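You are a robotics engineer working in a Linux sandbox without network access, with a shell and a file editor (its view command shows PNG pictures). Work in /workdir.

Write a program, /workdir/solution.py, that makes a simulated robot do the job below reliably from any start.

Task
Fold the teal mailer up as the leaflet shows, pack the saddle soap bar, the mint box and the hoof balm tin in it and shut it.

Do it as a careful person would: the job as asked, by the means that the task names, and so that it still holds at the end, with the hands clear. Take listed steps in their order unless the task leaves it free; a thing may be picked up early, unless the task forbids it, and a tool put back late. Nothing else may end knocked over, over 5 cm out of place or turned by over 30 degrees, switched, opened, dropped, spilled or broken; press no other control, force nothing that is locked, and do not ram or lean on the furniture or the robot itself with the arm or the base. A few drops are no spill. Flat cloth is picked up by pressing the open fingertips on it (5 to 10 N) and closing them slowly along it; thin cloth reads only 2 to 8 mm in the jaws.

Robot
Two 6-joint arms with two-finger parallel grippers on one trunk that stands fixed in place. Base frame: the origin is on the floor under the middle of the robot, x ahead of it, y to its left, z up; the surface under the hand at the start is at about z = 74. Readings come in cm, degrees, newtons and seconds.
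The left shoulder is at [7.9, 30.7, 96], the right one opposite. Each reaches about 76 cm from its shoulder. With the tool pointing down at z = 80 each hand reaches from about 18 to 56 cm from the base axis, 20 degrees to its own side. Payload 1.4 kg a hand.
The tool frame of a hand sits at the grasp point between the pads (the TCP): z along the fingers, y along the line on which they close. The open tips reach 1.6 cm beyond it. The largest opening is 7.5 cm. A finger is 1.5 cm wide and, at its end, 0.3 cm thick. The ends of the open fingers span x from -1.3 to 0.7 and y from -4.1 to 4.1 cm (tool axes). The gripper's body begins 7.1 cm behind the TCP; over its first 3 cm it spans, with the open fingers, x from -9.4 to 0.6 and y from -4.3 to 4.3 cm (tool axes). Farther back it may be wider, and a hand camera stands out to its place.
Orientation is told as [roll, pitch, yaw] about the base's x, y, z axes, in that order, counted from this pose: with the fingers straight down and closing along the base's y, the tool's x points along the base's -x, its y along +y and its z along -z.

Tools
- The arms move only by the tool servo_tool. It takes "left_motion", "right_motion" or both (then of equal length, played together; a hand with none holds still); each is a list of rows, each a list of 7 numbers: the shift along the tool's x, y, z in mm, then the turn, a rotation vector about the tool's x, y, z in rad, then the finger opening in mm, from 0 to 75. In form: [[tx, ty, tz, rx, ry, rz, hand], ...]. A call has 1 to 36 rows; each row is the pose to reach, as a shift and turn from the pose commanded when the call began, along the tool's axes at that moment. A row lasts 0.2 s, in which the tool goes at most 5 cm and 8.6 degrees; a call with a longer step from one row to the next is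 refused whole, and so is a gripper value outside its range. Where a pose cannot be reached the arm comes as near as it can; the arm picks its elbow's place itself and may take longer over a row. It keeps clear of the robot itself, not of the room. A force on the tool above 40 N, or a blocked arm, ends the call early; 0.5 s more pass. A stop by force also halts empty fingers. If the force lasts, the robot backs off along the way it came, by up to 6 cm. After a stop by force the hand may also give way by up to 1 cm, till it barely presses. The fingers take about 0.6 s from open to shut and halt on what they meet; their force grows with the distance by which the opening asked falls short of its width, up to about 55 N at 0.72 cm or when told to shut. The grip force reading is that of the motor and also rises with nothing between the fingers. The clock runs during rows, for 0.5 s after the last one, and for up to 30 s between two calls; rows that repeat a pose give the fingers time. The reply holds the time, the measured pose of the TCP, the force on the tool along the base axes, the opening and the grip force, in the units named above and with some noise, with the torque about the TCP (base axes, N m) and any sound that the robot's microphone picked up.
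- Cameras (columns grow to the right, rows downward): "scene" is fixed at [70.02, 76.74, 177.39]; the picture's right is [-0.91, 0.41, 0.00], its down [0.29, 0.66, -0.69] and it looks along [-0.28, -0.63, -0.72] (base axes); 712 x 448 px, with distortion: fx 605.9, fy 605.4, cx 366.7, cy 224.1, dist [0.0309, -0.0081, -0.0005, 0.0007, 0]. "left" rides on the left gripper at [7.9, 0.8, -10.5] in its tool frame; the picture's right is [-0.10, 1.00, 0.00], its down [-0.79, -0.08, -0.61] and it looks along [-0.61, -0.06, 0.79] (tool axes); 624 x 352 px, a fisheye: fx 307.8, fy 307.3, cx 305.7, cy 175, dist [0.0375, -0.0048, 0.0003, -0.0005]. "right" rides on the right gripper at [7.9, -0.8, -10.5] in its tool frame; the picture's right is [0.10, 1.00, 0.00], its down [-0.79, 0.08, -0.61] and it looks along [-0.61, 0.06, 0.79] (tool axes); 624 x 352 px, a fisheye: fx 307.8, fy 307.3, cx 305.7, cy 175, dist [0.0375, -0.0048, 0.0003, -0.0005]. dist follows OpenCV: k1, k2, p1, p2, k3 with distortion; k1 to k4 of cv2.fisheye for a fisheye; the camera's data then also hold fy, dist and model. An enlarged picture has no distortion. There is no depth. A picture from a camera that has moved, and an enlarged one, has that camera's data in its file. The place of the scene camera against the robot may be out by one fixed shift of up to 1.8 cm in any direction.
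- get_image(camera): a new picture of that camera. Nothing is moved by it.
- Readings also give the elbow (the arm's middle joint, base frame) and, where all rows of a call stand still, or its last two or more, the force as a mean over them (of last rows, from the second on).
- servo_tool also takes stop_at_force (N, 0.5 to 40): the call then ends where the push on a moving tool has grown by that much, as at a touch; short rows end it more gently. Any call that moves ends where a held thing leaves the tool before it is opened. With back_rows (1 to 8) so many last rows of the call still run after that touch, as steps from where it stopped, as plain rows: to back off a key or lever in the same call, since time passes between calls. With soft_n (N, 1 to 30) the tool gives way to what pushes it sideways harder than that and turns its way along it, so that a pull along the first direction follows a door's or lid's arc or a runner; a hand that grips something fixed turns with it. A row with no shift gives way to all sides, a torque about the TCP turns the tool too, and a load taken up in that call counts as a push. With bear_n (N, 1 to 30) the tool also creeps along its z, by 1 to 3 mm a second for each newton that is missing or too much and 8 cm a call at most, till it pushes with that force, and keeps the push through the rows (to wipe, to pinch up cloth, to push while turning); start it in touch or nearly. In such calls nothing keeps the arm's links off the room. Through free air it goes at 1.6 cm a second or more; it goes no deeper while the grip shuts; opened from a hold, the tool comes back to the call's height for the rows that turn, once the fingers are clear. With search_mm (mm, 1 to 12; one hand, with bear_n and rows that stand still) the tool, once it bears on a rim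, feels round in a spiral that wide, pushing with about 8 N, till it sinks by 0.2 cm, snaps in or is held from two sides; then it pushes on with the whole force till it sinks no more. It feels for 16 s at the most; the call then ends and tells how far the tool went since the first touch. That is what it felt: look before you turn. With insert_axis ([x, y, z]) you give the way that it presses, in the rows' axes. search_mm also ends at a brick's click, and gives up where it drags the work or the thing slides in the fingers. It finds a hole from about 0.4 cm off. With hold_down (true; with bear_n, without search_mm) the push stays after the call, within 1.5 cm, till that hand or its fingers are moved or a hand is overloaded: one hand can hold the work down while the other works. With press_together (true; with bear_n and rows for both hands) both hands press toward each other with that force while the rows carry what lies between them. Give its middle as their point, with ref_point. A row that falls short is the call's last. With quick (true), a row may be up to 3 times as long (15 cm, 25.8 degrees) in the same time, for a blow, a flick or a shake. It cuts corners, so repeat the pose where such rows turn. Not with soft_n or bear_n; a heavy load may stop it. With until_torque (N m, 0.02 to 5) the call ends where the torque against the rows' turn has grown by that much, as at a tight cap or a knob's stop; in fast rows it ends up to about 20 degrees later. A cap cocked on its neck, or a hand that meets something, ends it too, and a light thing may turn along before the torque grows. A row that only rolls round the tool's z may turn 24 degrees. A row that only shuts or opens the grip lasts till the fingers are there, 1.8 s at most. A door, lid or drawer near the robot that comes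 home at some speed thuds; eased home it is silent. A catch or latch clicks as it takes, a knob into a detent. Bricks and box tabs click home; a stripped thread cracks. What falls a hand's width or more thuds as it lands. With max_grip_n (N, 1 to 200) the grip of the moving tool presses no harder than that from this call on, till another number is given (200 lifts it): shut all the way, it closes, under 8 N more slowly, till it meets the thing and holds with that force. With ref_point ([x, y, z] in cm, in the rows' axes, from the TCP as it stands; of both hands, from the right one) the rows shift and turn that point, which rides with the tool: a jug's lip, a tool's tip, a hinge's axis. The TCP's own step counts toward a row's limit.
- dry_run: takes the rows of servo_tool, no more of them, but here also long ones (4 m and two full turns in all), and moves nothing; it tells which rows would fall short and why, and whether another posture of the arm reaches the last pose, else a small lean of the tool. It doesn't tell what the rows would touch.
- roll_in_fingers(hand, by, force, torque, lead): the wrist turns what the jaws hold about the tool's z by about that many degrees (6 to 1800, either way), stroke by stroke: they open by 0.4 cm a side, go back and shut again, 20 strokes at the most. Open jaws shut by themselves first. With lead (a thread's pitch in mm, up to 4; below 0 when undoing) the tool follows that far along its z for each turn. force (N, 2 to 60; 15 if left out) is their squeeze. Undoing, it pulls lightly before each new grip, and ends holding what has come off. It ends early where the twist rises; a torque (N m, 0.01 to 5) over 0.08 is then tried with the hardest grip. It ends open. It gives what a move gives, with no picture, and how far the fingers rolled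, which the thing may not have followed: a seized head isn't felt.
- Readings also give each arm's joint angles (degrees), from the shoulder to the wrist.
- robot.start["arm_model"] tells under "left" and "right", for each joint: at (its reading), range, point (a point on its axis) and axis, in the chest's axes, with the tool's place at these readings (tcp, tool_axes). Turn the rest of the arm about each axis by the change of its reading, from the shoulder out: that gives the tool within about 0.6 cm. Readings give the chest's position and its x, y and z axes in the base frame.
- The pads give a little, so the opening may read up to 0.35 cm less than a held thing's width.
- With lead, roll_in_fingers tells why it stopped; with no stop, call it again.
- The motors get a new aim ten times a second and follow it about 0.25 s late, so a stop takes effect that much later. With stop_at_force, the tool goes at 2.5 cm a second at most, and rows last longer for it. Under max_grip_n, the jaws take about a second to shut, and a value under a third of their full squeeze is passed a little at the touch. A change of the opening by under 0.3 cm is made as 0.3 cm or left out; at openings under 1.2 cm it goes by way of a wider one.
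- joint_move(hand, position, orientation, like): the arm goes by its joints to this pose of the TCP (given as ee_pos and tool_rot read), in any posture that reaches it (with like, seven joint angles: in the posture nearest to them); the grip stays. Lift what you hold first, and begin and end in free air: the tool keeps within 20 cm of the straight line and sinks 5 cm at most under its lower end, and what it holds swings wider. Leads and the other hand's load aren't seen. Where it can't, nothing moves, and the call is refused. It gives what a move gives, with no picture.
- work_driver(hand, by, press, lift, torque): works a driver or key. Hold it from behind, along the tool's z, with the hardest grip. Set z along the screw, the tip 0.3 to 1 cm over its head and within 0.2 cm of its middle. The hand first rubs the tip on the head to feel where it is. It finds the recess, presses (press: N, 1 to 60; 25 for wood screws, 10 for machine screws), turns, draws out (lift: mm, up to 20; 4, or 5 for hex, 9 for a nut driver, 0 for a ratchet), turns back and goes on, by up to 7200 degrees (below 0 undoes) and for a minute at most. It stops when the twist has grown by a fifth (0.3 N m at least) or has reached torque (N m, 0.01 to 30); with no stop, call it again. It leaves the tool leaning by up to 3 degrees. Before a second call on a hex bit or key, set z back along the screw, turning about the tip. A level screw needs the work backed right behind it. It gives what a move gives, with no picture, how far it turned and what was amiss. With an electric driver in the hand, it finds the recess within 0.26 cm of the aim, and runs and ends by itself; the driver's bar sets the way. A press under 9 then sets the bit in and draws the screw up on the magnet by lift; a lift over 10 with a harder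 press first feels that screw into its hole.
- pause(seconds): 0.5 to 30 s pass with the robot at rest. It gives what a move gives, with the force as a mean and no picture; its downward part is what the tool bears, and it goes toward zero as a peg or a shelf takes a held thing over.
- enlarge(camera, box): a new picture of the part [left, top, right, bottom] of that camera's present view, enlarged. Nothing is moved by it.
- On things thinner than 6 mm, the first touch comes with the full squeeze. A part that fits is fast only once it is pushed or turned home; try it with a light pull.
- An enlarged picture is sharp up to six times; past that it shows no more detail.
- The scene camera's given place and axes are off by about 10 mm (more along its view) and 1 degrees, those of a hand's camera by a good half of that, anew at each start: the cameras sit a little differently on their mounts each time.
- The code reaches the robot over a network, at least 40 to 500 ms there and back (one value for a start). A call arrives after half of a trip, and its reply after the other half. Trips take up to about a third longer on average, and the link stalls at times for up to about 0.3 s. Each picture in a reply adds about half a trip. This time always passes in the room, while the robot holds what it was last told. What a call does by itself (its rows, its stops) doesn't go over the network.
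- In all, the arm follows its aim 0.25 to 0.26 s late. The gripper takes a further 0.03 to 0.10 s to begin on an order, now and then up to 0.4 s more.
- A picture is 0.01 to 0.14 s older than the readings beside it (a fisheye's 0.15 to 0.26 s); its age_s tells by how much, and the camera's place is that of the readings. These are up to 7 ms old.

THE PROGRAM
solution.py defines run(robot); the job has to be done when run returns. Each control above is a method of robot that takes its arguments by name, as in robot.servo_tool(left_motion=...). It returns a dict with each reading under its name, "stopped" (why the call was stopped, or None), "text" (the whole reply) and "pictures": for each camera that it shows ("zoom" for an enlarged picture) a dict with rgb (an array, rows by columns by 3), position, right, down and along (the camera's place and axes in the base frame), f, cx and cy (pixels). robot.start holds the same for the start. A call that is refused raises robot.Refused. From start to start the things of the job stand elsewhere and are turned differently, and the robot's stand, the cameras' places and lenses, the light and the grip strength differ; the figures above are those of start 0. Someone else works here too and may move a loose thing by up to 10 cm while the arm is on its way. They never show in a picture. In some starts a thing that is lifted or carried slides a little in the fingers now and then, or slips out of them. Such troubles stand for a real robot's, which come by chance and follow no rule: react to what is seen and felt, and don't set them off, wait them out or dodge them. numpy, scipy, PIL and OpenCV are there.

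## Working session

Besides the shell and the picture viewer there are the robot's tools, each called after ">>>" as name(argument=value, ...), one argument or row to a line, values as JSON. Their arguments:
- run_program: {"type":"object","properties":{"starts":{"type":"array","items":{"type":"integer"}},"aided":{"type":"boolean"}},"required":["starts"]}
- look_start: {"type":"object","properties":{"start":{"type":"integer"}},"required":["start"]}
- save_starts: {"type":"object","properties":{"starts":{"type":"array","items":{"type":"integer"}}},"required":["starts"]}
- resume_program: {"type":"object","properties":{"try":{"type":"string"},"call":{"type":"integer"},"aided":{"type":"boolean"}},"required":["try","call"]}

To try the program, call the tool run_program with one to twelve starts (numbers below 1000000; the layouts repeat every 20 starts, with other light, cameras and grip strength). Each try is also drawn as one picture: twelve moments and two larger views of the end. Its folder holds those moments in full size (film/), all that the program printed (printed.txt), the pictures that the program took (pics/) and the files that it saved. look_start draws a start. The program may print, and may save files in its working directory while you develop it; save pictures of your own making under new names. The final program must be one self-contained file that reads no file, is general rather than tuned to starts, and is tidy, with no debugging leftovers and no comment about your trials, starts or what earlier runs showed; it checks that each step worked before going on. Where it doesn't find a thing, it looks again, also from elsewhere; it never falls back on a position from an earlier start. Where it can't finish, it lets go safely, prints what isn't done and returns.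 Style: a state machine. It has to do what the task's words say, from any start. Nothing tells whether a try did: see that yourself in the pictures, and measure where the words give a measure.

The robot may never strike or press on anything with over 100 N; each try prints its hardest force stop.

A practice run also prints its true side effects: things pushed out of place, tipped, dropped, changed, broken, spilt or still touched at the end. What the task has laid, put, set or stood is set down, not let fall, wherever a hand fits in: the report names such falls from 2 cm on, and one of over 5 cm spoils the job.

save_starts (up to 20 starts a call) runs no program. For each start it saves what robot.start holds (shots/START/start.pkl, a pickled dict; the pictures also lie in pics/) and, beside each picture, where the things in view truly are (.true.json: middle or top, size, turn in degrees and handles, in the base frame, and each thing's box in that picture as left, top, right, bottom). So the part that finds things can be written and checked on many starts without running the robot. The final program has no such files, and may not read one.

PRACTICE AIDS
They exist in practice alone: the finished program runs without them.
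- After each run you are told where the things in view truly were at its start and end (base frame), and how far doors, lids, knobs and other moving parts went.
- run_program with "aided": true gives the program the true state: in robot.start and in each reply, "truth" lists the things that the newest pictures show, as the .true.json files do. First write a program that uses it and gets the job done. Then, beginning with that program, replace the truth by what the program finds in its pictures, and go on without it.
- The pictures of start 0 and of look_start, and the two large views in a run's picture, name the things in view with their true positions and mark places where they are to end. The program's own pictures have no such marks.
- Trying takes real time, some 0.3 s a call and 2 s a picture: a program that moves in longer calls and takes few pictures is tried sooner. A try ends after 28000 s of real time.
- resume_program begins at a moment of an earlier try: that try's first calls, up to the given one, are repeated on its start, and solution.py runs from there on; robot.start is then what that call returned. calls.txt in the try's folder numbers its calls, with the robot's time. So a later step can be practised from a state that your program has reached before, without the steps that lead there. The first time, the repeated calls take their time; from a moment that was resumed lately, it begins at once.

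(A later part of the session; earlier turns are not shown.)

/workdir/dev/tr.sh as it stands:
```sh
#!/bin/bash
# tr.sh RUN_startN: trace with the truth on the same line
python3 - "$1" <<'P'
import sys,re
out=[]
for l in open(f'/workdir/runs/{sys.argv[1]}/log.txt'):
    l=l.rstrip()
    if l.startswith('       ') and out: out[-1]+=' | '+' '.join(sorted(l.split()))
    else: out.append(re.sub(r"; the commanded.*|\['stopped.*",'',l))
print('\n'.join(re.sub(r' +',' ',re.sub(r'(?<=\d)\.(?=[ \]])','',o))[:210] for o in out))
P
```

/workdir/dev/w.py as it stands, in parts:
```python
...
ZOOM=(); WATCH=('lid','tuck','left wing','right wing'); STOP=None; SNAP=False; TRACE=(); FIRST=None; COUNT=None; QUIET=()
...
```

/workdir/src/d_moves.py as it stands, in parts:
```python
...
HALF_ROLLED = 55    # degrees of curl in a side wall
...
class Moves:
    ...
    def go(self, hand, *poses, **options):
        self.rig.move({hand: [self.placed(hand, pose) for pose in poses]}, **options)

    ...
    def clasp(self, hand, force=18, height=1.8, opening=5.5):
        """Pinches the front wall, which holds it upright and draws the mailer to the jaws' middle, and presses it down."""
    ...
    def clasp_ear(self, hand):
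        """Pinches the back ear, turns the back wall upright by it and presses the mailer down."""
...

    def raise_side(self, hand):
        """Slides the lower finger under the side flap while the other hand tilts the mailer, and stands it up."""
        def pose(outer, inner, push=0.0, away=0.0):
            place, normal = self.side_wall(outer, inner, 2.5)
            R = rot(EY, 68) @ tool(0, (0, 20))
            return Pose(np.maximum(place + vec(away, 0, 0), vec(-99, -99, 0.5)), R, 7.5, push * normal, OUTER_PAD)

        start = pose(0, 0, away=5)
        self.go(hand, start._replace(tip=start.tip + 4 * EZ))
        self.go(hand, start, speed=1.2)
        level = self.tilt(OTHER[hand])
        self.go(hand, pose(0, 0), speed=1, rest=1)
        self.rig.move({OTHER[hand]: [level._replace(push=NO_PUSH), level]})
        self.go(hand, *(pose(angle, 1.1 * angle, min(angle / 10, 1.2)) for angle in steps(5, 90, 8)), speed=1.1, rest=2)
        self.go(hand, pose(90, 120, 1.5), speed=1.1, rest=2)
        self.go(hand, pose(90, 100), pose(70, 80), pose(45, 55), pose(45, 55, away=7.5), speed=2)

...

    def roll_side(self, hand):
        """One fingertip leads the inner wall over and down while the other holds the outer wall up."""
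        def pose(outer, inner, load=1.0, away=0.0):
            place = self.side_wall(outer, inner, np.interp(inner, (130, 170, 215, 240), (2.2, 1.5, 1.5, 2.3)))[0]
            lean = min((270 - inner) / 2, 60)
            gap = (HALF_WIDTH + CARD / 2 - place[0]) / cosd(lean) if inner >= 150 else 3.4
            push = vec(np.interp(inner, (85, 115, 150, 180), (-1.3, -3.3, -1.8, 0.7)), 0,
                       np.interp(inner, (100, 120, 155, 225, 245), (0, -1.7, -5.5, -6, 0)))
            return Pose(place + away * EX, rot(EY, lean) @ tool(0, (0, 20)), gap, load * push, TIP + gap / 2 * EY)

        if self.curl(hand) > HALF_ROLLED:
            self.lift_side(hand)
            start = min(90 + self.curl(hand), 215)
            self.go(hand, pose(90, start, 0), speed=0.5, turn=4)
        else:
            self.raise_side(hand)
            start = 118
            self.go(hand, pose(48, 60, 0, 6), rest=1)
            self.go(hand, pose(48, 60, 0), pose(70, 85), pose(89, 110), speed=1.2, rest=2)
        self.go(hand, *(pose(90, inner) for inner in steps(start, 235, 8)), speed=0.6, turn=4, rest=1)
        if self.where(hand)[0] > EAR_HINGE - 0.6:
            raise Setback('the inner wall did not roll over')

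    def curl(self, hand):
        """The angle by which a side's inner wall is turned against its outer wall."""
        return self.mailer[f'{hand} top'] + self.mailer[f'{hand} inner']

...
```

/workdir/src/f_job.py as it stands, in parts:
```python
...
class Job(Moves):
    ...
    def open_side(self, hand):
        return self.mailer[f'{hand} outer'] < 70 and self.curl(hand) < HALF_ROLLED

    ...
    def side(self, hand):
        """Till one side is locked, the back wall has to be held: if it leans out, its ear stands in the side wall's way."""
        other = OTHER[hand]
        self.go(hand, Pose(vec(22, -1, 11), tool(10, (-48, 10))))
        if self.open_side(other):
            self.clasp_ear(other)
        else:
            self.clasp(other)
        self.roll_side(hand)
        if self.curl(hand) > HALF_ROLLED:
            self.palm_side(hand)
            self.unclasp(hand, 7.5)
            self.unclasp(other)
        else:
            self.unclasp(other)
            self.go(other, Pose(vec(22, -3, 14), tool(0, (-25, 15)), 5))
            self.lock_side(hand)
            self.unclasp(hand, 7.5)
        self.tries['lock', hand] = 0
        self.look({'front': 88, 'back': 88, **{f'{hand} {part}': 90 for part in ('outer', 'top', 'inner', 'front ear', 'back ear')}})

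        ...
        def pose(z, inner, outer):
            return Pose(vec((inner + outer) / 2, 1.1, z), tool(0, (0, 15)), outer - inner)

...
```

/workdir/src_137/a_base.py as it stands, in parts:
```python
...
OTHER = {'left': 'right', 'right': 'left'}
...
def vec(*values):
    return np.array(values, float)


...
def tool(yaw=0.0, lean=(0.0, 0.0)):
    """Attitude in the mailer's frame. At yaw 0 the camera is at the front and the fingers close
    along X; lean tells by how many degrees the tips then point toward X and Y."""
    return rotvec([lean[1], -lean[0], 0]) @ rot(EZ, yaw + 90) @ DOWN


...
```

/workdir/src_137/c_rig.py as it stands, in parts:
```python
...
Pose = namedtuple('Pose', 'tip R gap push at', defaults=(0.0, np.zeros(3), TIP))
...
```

```bash
cd /workdir; ls runs | tail -8; dev/tr.sh $(ls runs | grep ^139 | head -1)
```

```text
137_start110
137_start111
137_start112
137_start113
137_start114
137_start115
138_start83
139_start83
 217 side r tip=[22.1 -1.1 10.7] e=[ 0.1 -0.1 -0.3] dR=[-0 -1 0] g=0.00 | M(37.6,-4.1,74.1,-91) lbe=98 lo=0 lt=0 rbe=78 ri=-0 ro=0 rt=0
 219 clasp_ear l tip=[ 9 -1.1 10.9] e=[-0 0 0] dR=[ 0 -0 -1] g=4.00 | M(37.6,-4.1,74.1,-91) back=87 front=89 lbe=98 li=0 lo=0 lt=0 ri=-0 rt=0
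 221 clasp_ear l tip=[8.8 2.7 2.7] e=[-0.2 0 0 ] dR=[ 0 -0 -1] g=2.00 | M(37.6,-4.1,74.1,-91) back=87 front=89 lbe=98 li=0 lo=0 lt=0 ri=-0 rt=0
 223 shut l tip=[8.7 2.8 2.8] e=[-0.3 0.2 0.1] dR=[ 0 -1 -1] g=0.20 | M(37.6,-4.4,74.2,-91) back=87 front=89 lbe=89 li=0 lo=0 lt=0 ri=-0 rt=0
 225 clasp_ear l tip=[8.7 2.4 2.3] e=[-0.3 -0.1 -0.2] dR=[ 0 -1 0] g=0.20 | M(37.7,-4.3,74.2,-91) back=92 front=89 lbe=90 li=0 lo=0 lt=0 ri=-0 rt=0
 227 raise_side r tip=[22.4 -0.4 7.6] e=[-0 -0.4 -0.4] dR=[-1 -1 1] g=7.48 | M(37.7,-4.3,74.2,-91) back=92 front=89 lbe=90 li=0 lo=0 lt=0 ri=-0 rt=0
 229 raise_side r tip=[22.4 0.1 3.9] e=[ 0 0.1 -0.1] dR=[-1 0 -0] g=7.48 | M(37.7,-4.3,74.2,-91) back=92 front=89 lbe=90 li=0 lo=0 lt=0 ri=-0 ro=0 rt=0
 231 tilt l tip=[9.1 2.6 2.6] e=[-0.1 0.2 0 ] dR=[ 1 0 -1] g=0.20 | M(37.6,-4.1,74.9,-91) back=91 front=89 lbe=89 li=0 lo=4 lt=0 ri=-0 ro=0 rt=0
 233 raise_side r tip=[17.3 -0.1 3.9] e=[-0 -0.1 -0 ] dR=[-0 0 -0] g=7.48 | M(37.6,-4.1,74.9,-91) back=91 lbe=89 lo=4 lt=0 rbe=78 ri=-0 ro=0 rt=0
 235 raise_side l tip=[8.6 2.4 2.3] e=[-0.3 -0 -0.2] dR=[-0 -1 0] g=0.20 | M(37.7,-4.3,74.2,-91) back=91 lbe=91 lo=1 lt=0 rbe=78 ri=2 ro=6 rt=3
 237 raise_side r tip=[ 7.6 0.1 13.4] e=[-0.1 0.1 0.3] dR=[ 0 0 -0] g=7.50 | M(37.3,-4.0,74.2,-93) back=90 lbe=94 lo=1 lt=0 rbe=90 ri=5 ro=90 rt=6
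 239 raise_side r tip=[ 6.8 -0.1 12.5] e=[ 0.1 -0.1 -0.4] dR=[-1 0 -0] g=7.50 | M(36.2,-3.1,74.2,-101) back=90 lbe=101 lo=1 lt=0 rbe=90 ri=7 ro=90 rt=9
 241 raise_side r tip=[22.3 0.6 10.2] e=[ 0.4 0.6 -0.4] dR=[ 1 -1 -1] g=7.48 | M(36.2,-3.1,74.2,-101) back=90 front=89 lbe=101 li=0 lo=1 lt=0 ri=1 rt=1
 243 roll_side r tip=[22 -0.1 5.7] e=[-0 -0.1 0 ] dR=[-0 1 -0] g=3.40 | M(36.2,-3.1,74.2,-101) back=90 front=89 lbe=101 li=0 lo=1 lt=0 ri=1 rt=1
 245 roll_side r tip=[ 9.3 -0.5 7.7] e=[-0.3 -0.5 -0.1] dR=[-1 0 0] g=3.40 | M(36.2,-3.1,74.2,-101) back=90 lbe=101 lo=1 lt=0 rbe=90 ri=4 ro=90 rt=6
 247 roll_side r tip=[ 7.9 -0.1 5.2] e=[-0.5 -0.1 0.7] dR=[-0 1 -0] g=2.26 | M(36.2,-3.1,74.1,-101) back=90 lbe=101 lo=1 lt=0 rbe=90 ri=28 ro=90 rt=100
 249 unclasp l tip=[ 8.7 -1.5 10.6] e=[-0.3 0.4 0.2] dR=[ 1 -1 0] g=5.00
 249 unclasp r(idle) tip=[ 7.9 -0.1 5.1] e=[-0.5 -0.1 0.7] dR=[-0 1 0] g=2.24 | M(36.2,-3.1,74.1,-101) back=90 lbe=98 rbe=90 ri=30 ro=90 rt=100
 251 side l tip=[22.5 -2.5 13.9] e=[ 0.5 0.5 -0.1] dR=[1 2 2] g=5.00
 251 side r(idle) tip=[ 7.9 -0.1 5.1] e=[-0.5 -0.1 0.7] dR=[-0 1 -0] g=2.26 | M(36.2,-3.1,74.1,-101) back=90 front=89 li=0 lt=0 rbe=90 ri=30 ro=90 rt=100
 253 lock_side r tip=[7.8 0.7 3.4] e=[-0.6 0.7 0.5] dR=[ 2 1 -0] g=3.84 | M(36.2,-3.1,74.1,-99) back=90 front=89 li=0 lt=0 rbe=90 ri=54 ro=90 rt=99
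 255 lock_side r tip=[8 1.6 3.4] e=[-1.6 1.6 1.3] dR=[ 4 3 -0] g=2.04 | M(36.3,-3.0,74.2,-94) back=89 front=89 li=0 lt=0 rbe=90 ri=100 ro=90 rt=72
 ! 257 None ['heard: click']
 257 lock_side r tip=[8.1 1.5 2.9] e=[-0.9 1.5 1.1] dR=[4 2 0] g=0.90 | M(35.9,-3.1,74.4,-91) back=88 front=89 li=0 lt=0 rbe=90 ri=100 ro=90 rt=80
 259 unclasp r tip=[ 8.8 -2.7 10.4] e=[-0.2 0.4 0.1] dR=[ 1 1 -1] g=7.50 | M(35.9,-3.1,74.1,-91) back=89 front=89 li=0 rbe=89 ri=99 ro=90 rt=80
 261 both l tip=[14 -3.9 17 ] e=[-0 0.1 0 ] dR=[ 0 0 -0] g=7.50
 261 both r tip=[13.9 -3.9 17.3] e=[-0.1 -0 0.3] dR=[1 0 0] g=7.50 | M(35.9,-3.1,74.1,-91) lbe=98 lo=0 lt=0 rbe=89 ri=99 ro=90 rt=80
 saw a0.68 M(35.0,-3.1,-91) front=88 back=89 lid=-44 lfe=100 lbe=101 rfe=90 rbe=90 rw=7 ro=90 rt=90 ri=90 | [0.08 0.03 0.61] rt+10 ri-9
```

```bash
cd /workdir; cat runs/137_start110/printed.txt | cut -c1-330 | head -70; ls runs/137_start110; grep -n -i "stopped\|force" runs/137_start110/calls.txt | head -10
```

```text
survey
park hoof balm tin
shift
shift
calibrate
crease
back wall
shift
front wall
  setback: stopped in row 8 (left hand): the force on the tool passed its limit at 40 N (the readings are from after the stop); the commanded pose is now the measured one
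look
front wall
  setback: stopped in row 5 (left hand): the force on the tool passed its limit at 40 N (the readings are from after the stop); the commanded pose is now the measured one
look
shift
ears left
back upright
ears left
back upright
ears left
back upright
ears right
back upright
side right
shift
side left
pack saddle soap bar
pack mint box
pack hoof balm tin
pack hoof balm tin
tuck
wing right
wing right
square wing left
square wing right
close
The mailer is folded, packed and shut.
calls.txt
film
film.png
pics
printed.txt
solution.py
```

```bash
cd /workdir; sed -n 125,175p runs/137_start110/calls.txt | cut -c1-200
```

```text
125 295.5 s servo_tool
126 299.3 s servo_tool
127 299.5 s get_image
128 299.9 s get_image
129 309.5 s servo_tool
130 312.2 s servo_tool
131 315.8 s servo_tool
132 319.1 s servo_tool
133 321.2 s servo_tool
134 324.1 s servo_tool
135 328.7 s servo_tool
136 330.6 s servo_tool
137 336.0 s servo_tool
138 343.7 s pause
139 346.9 s servo_tool
140 348.2 s servo_tool
141 349.9 s servo_tool
142 353.3 s servo_tool
143 358.1 s servo_tool
144 358.3 s get_image
145 358.7 s get_image
146 369.3 s servo_tool
147 371.4 s servo_tool
148 373.8 s servo_tool
149 375.4 s servo_tool
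150 377.9 s servo_tool
151 381.7 s servo_tool
152 381.9 s get_image
153 382.4 s get_image
154 391.4 s servo_tool
155 394.6 s servo_tool
156 398.1 s servo_tool
157 401.1 s servo_tool
158 403.0 s servo_tool
159 405.3 s servo_tool
160 407.8 s servo_tool
161 411.6 s servo_tool
162 411.8 s get_image
163 412.2 s get_image
164 423.2 s servo_tool
165 425.9 s servo_tool
166 429.4 s servo_tool
167 432.4 s servo_tool
168 434.3 s servo_tool
169 440.7 s servo_tool
170 442.5 s servo_tool
171 445.1 s servo_tool
172 448.8 s servo_tool
173 449.0 s get_image
174 449.4 s get_image
175 458.6 s servo_tool
```

```bash
cd /workdir; for r in runs/122_start* runs/132_start* runs/133_start*; do echo -n "${r##*/}: "; awk '/^[0-9]+ t[0-9]+ /{st=$3; h=$4} /saw/{ if(st=="back_wall"||st=="front_wall"||st=="back_upright"||st=="ears"){b="?"; if(match($0," back=[-0-9]+")) b=substr($0,RSTART+6,RLENGTH-6); e=""; if(st=="ears" && match($0," " substr(h,1,1) "be=[-0-9]+")) e="/" substr($0,RSTART+5,RLENGTH-5); printf "%s%s(%s%s) ", substr(st,1,1) (st=="back_upright"?"u":""), substr(h,1,1), b, e} if(st=="side") printf "S%s ", substr(h,1,1)}' $r/log.txt; echo; done
```

```text
122_start52: b(84) f(84) el(74/93) er(65/90) Sr Sl 
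122_start53: b(82) f(82) el(67/93) er(63/91) Sr Sl 
122_start54: b(86) f(87) el(79/90) er(66/89) Sr Sl 
122_start55: b(87) f(86) el(80/99) er(67/94) Sr Sl Sl Sl Sl 
122_start56: b(86) f(87) el(78/95) er(66/81) er(67/80) Sr Sr Sr Sr Sr Sr Sr Sr 
122_start57: b(87) f(87) el(81/94) er(67/91) Sr Sl 
122_start58: b(87) f(87) el(81/97) er(67/91) Sr Sl 
122_start59: b(85) f(85) el(78/95) er(65/91) Sr Sl Sl 
122_start60: b(84) f(85) er(73/100) el(65/83) Sl Sl Sl Sl 
122_start61: b(87) f(86) el(80/99) er(67/88) Sr Sr Sr Sr 
122_start62: b(86) f(87) el(79/94) er(66/91) Sr Sl el(90/90) Sl 
122_start63: b(85) f(85) el(78/98) er(69/80) er(69/79) Sr Sr Sr Sr Sr Sr Sr Sr Sr 
132_start64: b(88) f(88) el(81/102) er(68/91) bu(90) Sr Sl 
132_start65: b(87) f(88) el(80/101) er(67/90) bu(90) Sr Sl 
132_start67: b(85) f(86) el(77/101) er(65/90) bu(87) Sr Sl 
132_start70: b(85) f(86) el(78/98) er(66/96) bu(86) Sr Sl 
132_start74: b(85) f(86) el(76/96) er(65/87) bu(87) Sr Sl 
132_start75: b(88) f(88) el(81/101) er(68/94) bu(90) Sr Sl 
132_start76: b(82) f(82) el(69/90) er(63/85) bu(84) Sr Sr Sr Sl 
132_start79: b(85) f(86) el(78/93) er(65/93) bu(87) Sr Sl 
132_start80: b(84) f(85) er(75/98) el(64/81) bu(86) Sl Sl Sl Sl 
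132_start81: b(86) f(87) el(80/99) er(66/91) bu(88) Sr Sl 
132_start82: b(85) f(86) el(75/96) er(65/89) bu(87) Sr Sl 
132_start83: b(86) f(86) el(80/100) er(67/80) bu(89) Sr Sr Sr Sr 
133_start100: b(85) f(86) er(78/100) bu(87) el(66/83) bu(87) el(65/89) bu(87) Sl Sl Sr 
133_start101: b(85) f(85) el(77/99) bu(87) er(65/90) bu(87) Sr Sl 
133_start103: b(85) f(86) el(78/98) bu(87) er(66/82) bu(87) er(67/96) bu(87) Sr Sl 
133_start86: b(87) f(88) el(80/98) bu(89) er(67/90) bu(89) Sr Sl 
133_start88: b(88) f(87) el(80/102) bu(90) er(68/92) bu(91) Sr Sl 
133_start89: b(88) f(87) el(80/102) bu(89) er(67/92) bu(90) Sr Sl 
133_start91: b(84) f(84) el(73/99) bu(85) er(64/91) bu(85) Sr Sl 
133_start92: b(85) f(84) el(76/99) bu(85) er(64/94) bu(86) Sr Sl 
133_start93: b(83) f(83) el(71/101) bu(84) er(64/94) bu(84) Sr Sl 
133_start96: b(86) f(87) el(78/98) bu(85) er(66/86) bu(88) er(66/93) bu(88) Sr Sl Sl 
133_start97: b(86) f(85) el(80/102) bu(88) er(66/91) bu(88) Sr Sl 
133_start98: b(85) f(86) el(79/100) bu(87) er(65/92) bu(87) Sr Sl 
```

```bash
cd /workdir; sed -n 266,284p src/d_moves.py; cat dev/hooks.py
```

```text
        up, inward = swing(back * EY, EZ, self.mailer[wall])
        hinge = vec(EAR_HINGE, back * HALF_DEPTH, CARD / 2) + 2.0 * up
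        rest = min(self.mailer[f'{hand} {wall} ear'], 40)

        def pose(angle, push=0.0, away=0.0):
            along, normal = swing(EX, inward, angle)
            R = rot(EZ, -np.interp(angle, (40, 130), (0, 20 + 20 * back))) @ tool(0, (-61, 0))
            radius = np.interp(angle, (0, 40, 110, 150), (3.2, 2.4, 2.4, 3.1))
            return Pose(hinge + radius * along - 0.6 * normal - away * R[:, 2], R, 0, push * normal)

        behind = pose(rest - 35)
        behind = behind._replace(tip=behind.tip + (min(rest, 0) / 25 - 0.9 - 0.3 * back) * inward)
        self.go(hand, behind._replace(tip=behind.tip - 7 * behind.R[:, 2]))
        self.go(hand, behind, speed=1.5, rest=1)
        self.go(hand, *(pose(angle, np.interp(angle, (30, 110), (0.8, 1.7))) for angle in steps(rest - 10, 161 + 3 * back, 12)),
                speed=0.8)
        self.rig.wait(SET_TIME / 2)
        self.go(hand, *map(pose, steps(150, 65, 20)), pose(65, 0, 8), speed=1.5)



# ================================================================ development hooks
import sys, pickle, base64, time, traceback, zlib
np.set_printoptions(precision=2, suppress=True, linewidth=170)
SHORT={'front wall':'front','back wall':'back','lid':'lid','tuck flap':'tuck'}
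for _h in HANDS:
    SHORT.update({f'{_h} front ear':f'{_h} front ear',f'{_h} back ear':f'{_h} back ear',f'{_h} lid wing':f'{_h} wing',f'{_h} outer wall':f'{_h} outer',f'{_h} wall top':f'{_h} top',f'{_h} inner wall':f'{_h} inner'})
def abbr(n): return ''.join(w[0] for w in n.split()) if ' ' in n else n
class Spy:
    """Counts calls and keeps the newest truth."""
    def __init__(s,robot,n=0):
        s.robot=robot; s.n=n; s.start=robot.start; s.Refused=robot.Refused; s.truth={}; s.take(robot.start); s.time=robot.start.get('time',0); s.scene=robot.start['pictures'].get('scene')
    def take(s,r):
        s.new={t['name']:t for t in r.get('truth',[]) or []}; s.truth.update(s.new); s.time=r.get('time',getattr(s,'__dict__').get('time',0))
    def __getattr__(s,name):
        def call(**kw):
            r=getattr(s.robot,name)(**kw); s.n+=1
            if r.get('pictures'): s.take(r)
            s.time=r.get('time',s.time)
            extra=[l for l in r['text'].splitlines() if any(w in l.lower() for w in ('sound','click','heard','thud','short','could not','left the'))]
            if r.get('stopped') or extra: print('   !',s.n,r.get('stopped'),[e[:200] for e in extra])
            return r
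        return call
    def mailer(s):
        m=s.truth['teal mailer']; v={'x':m['centre'][0],'y':m['centre'][1],'yaw':m['yaw']}
        v.update({SHORT[n[12:]]:t['now'] for n,t in s.truth.items() if n[12:] in SHORT and 'now' in t})
        return Mailer(v)
    def snap(s,tag='',at=(0,3,4),half=17):
        c=s.scene; d=s.mailer().world(at)-c['position']; z=d@c['along']; u=c['cx']+c['f']*(d@c['right'])/z; v=c['cy']+c['f']*(d@c['down'])/z; r=half*c['f']/z
        s.enlarge(camera='scene',box=[int(b) for b in (max(0,u-r*1.5),max(0,v-r),min(712,u+r*1.5),min(448,v+r))])
        m=s.mailer(); seen={SHORT.get(n[12:]) for n in s.new}
        print(f"#{s.n} t{s.time:.0f} {tag} M({m['x']},{m['y']},{m['yaw']:.0f}) tilt{s.truth['teal mailer'].get('tilt')}",' '.join(f"{abbr(k)}{'=' if k in seen else '~'}{m[k]:.0f}" for k in NAMES[1:] if abs(m[k])>0.6),'?',','.join(abbr(k) for k in ('front','back','lid','tuck') if k not in seen))
        return m
def save(name,rig,**more):
    spy=rig.robot; rig.robot=None; reply=rig.reply; rig.reply={k:v for k,v in reply.items() if k!='pictures'}
    scene={k:v for k,v in spy.scene.items() if k!='rgb'}
    open(f'ck_{name}.pkl','wb').write(pickle.dumps(dict(n=spy.n,hands={h:a.__dict__|{'pose':tuple(a.pose),'aim':tuple(a.aim)[:2]} for h,a in rig.hands.items()},reply=rig.reply,sounds=rig.sounds,scene=scene,truth=spy.truth,more=more)))
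    rig.robot=spy; rig.reply=reply; print('saved',name,'call',spy.n)
def restore(robot):
    d=pickle.loads(zlib.decompress(base64.b64decode(CHECKPOINT))); rig=Rig.__new__(Rig); rig.robot=Spy(robot,d['n']); rig.robot.scene=d['scene']; rig.robot.truth=d['truth']
    rig.reply=d['reply']; rig.sounds=d['sounds']; rig.hands={}
    for h,a in d['hands'].items():
        rig.hands[h]=Hand.__new__(Hand); rig.hands[h].__dict__.update(a); rig.hands[h].pose=Pose(*a['pose']); rig.hands[h].aim=Pose(*a['aim'],a['pose'][2]); rig.adrift=False
    return rig,d['more']
def report(rig,m,hand,tag=''):
    p=rig.at(hand); w=rig.hands[hand].pose
    print(f"  {tag} {hand[0]} tip={m.local(p.tip)} e={(p.tip-w.tip)@m.R} dR={(logrot(p.R@w.R.T)@m.R).round(0)} g={p.gap}")
def keep_view(rig,hand,tag):
    v=rig.view(hand); m=rig.robot.mailer()
    pickle.dump(dict(hand=hand,picture=dict(rgb=v.rgb,f=v.focal[0],fy=v.focal[1],cx=v.centre[0],cy=v.centre[1],dist=v.lens[:-1][::-1]),q=v.q,lead=v.lead,pose=(v.eye,v.axes),truth=m.values),open(f'view_{rig.robot.n:03d}_{tag}.pkl','wb'))
    return v
def logged(body):
    def run(robot):
        out=sys.stdout; sys.stdout=open('log.txt','w',buffering=1)
        try: body(robot)
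        except Exception: print(traceback.format_exc()[-900:])
        finally: sys.stdout=out
    return run
```

```bash
cd /workdir; python3 - <<'P'
import re
s=open('src/d_moves.py').read()
s=s.replace("    def raise_side(self, hand):","    def raise_side(self, hand, peak):")
s=s.replace("        self.go(hand, pose(90, 120, 1.5), speed=1.1, rest=2)\n","        self.go(hand, pose(90, peak, peak / 80), speed=1.1, rest=2)\n")
s=s.replace("    def roll_side(self, hand):","    def roll_side(self, hand, peak):")
s=s.replace("            self.raise_side(hand)\n","            self.raise_side(hand, peak)\n")
open('src/d_moves.py','w').write(s)
s=open('src/f_job.py').read()
old=s[s.index("        other = OTHER[hand]\n        self.go(hand, Pose(vec(22, -1, 11)"):s.index("        if self.curl(hand) > HALF_ROLLED:\n            self.palm_side")]
new='''        other = OTHER[hand]
        self.go(hand, Pose(vec(22, -1, 11), tool(10, (-48, 10))))
        if self.open_side(other):
            self.clasp_ear(other)
            self.roll_side(hand, 100)
        else:
            self.clasp(other)
            self.roll_side(hand, 120)
'''
s=s.replace(old,new)
open('src/f_job.py','w').write(s)
P
cat > dev/o.py <<'P'
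TRACE=('roll_side','clasp_ear','lock_side','palm_side','side','front_wall'); QUIET=('clasp','pinch','front_wall'); SNAP='z'; ZOOM=((0,1,5),13); WATCH=('back','front','right outer','right top','right inner','right back ear','left back ear','left outer','left top','left inner')
STOP=('pack',)
P
python3 dev/build.py dev/w.py,dev/o.py
```

```text
(no output)
```

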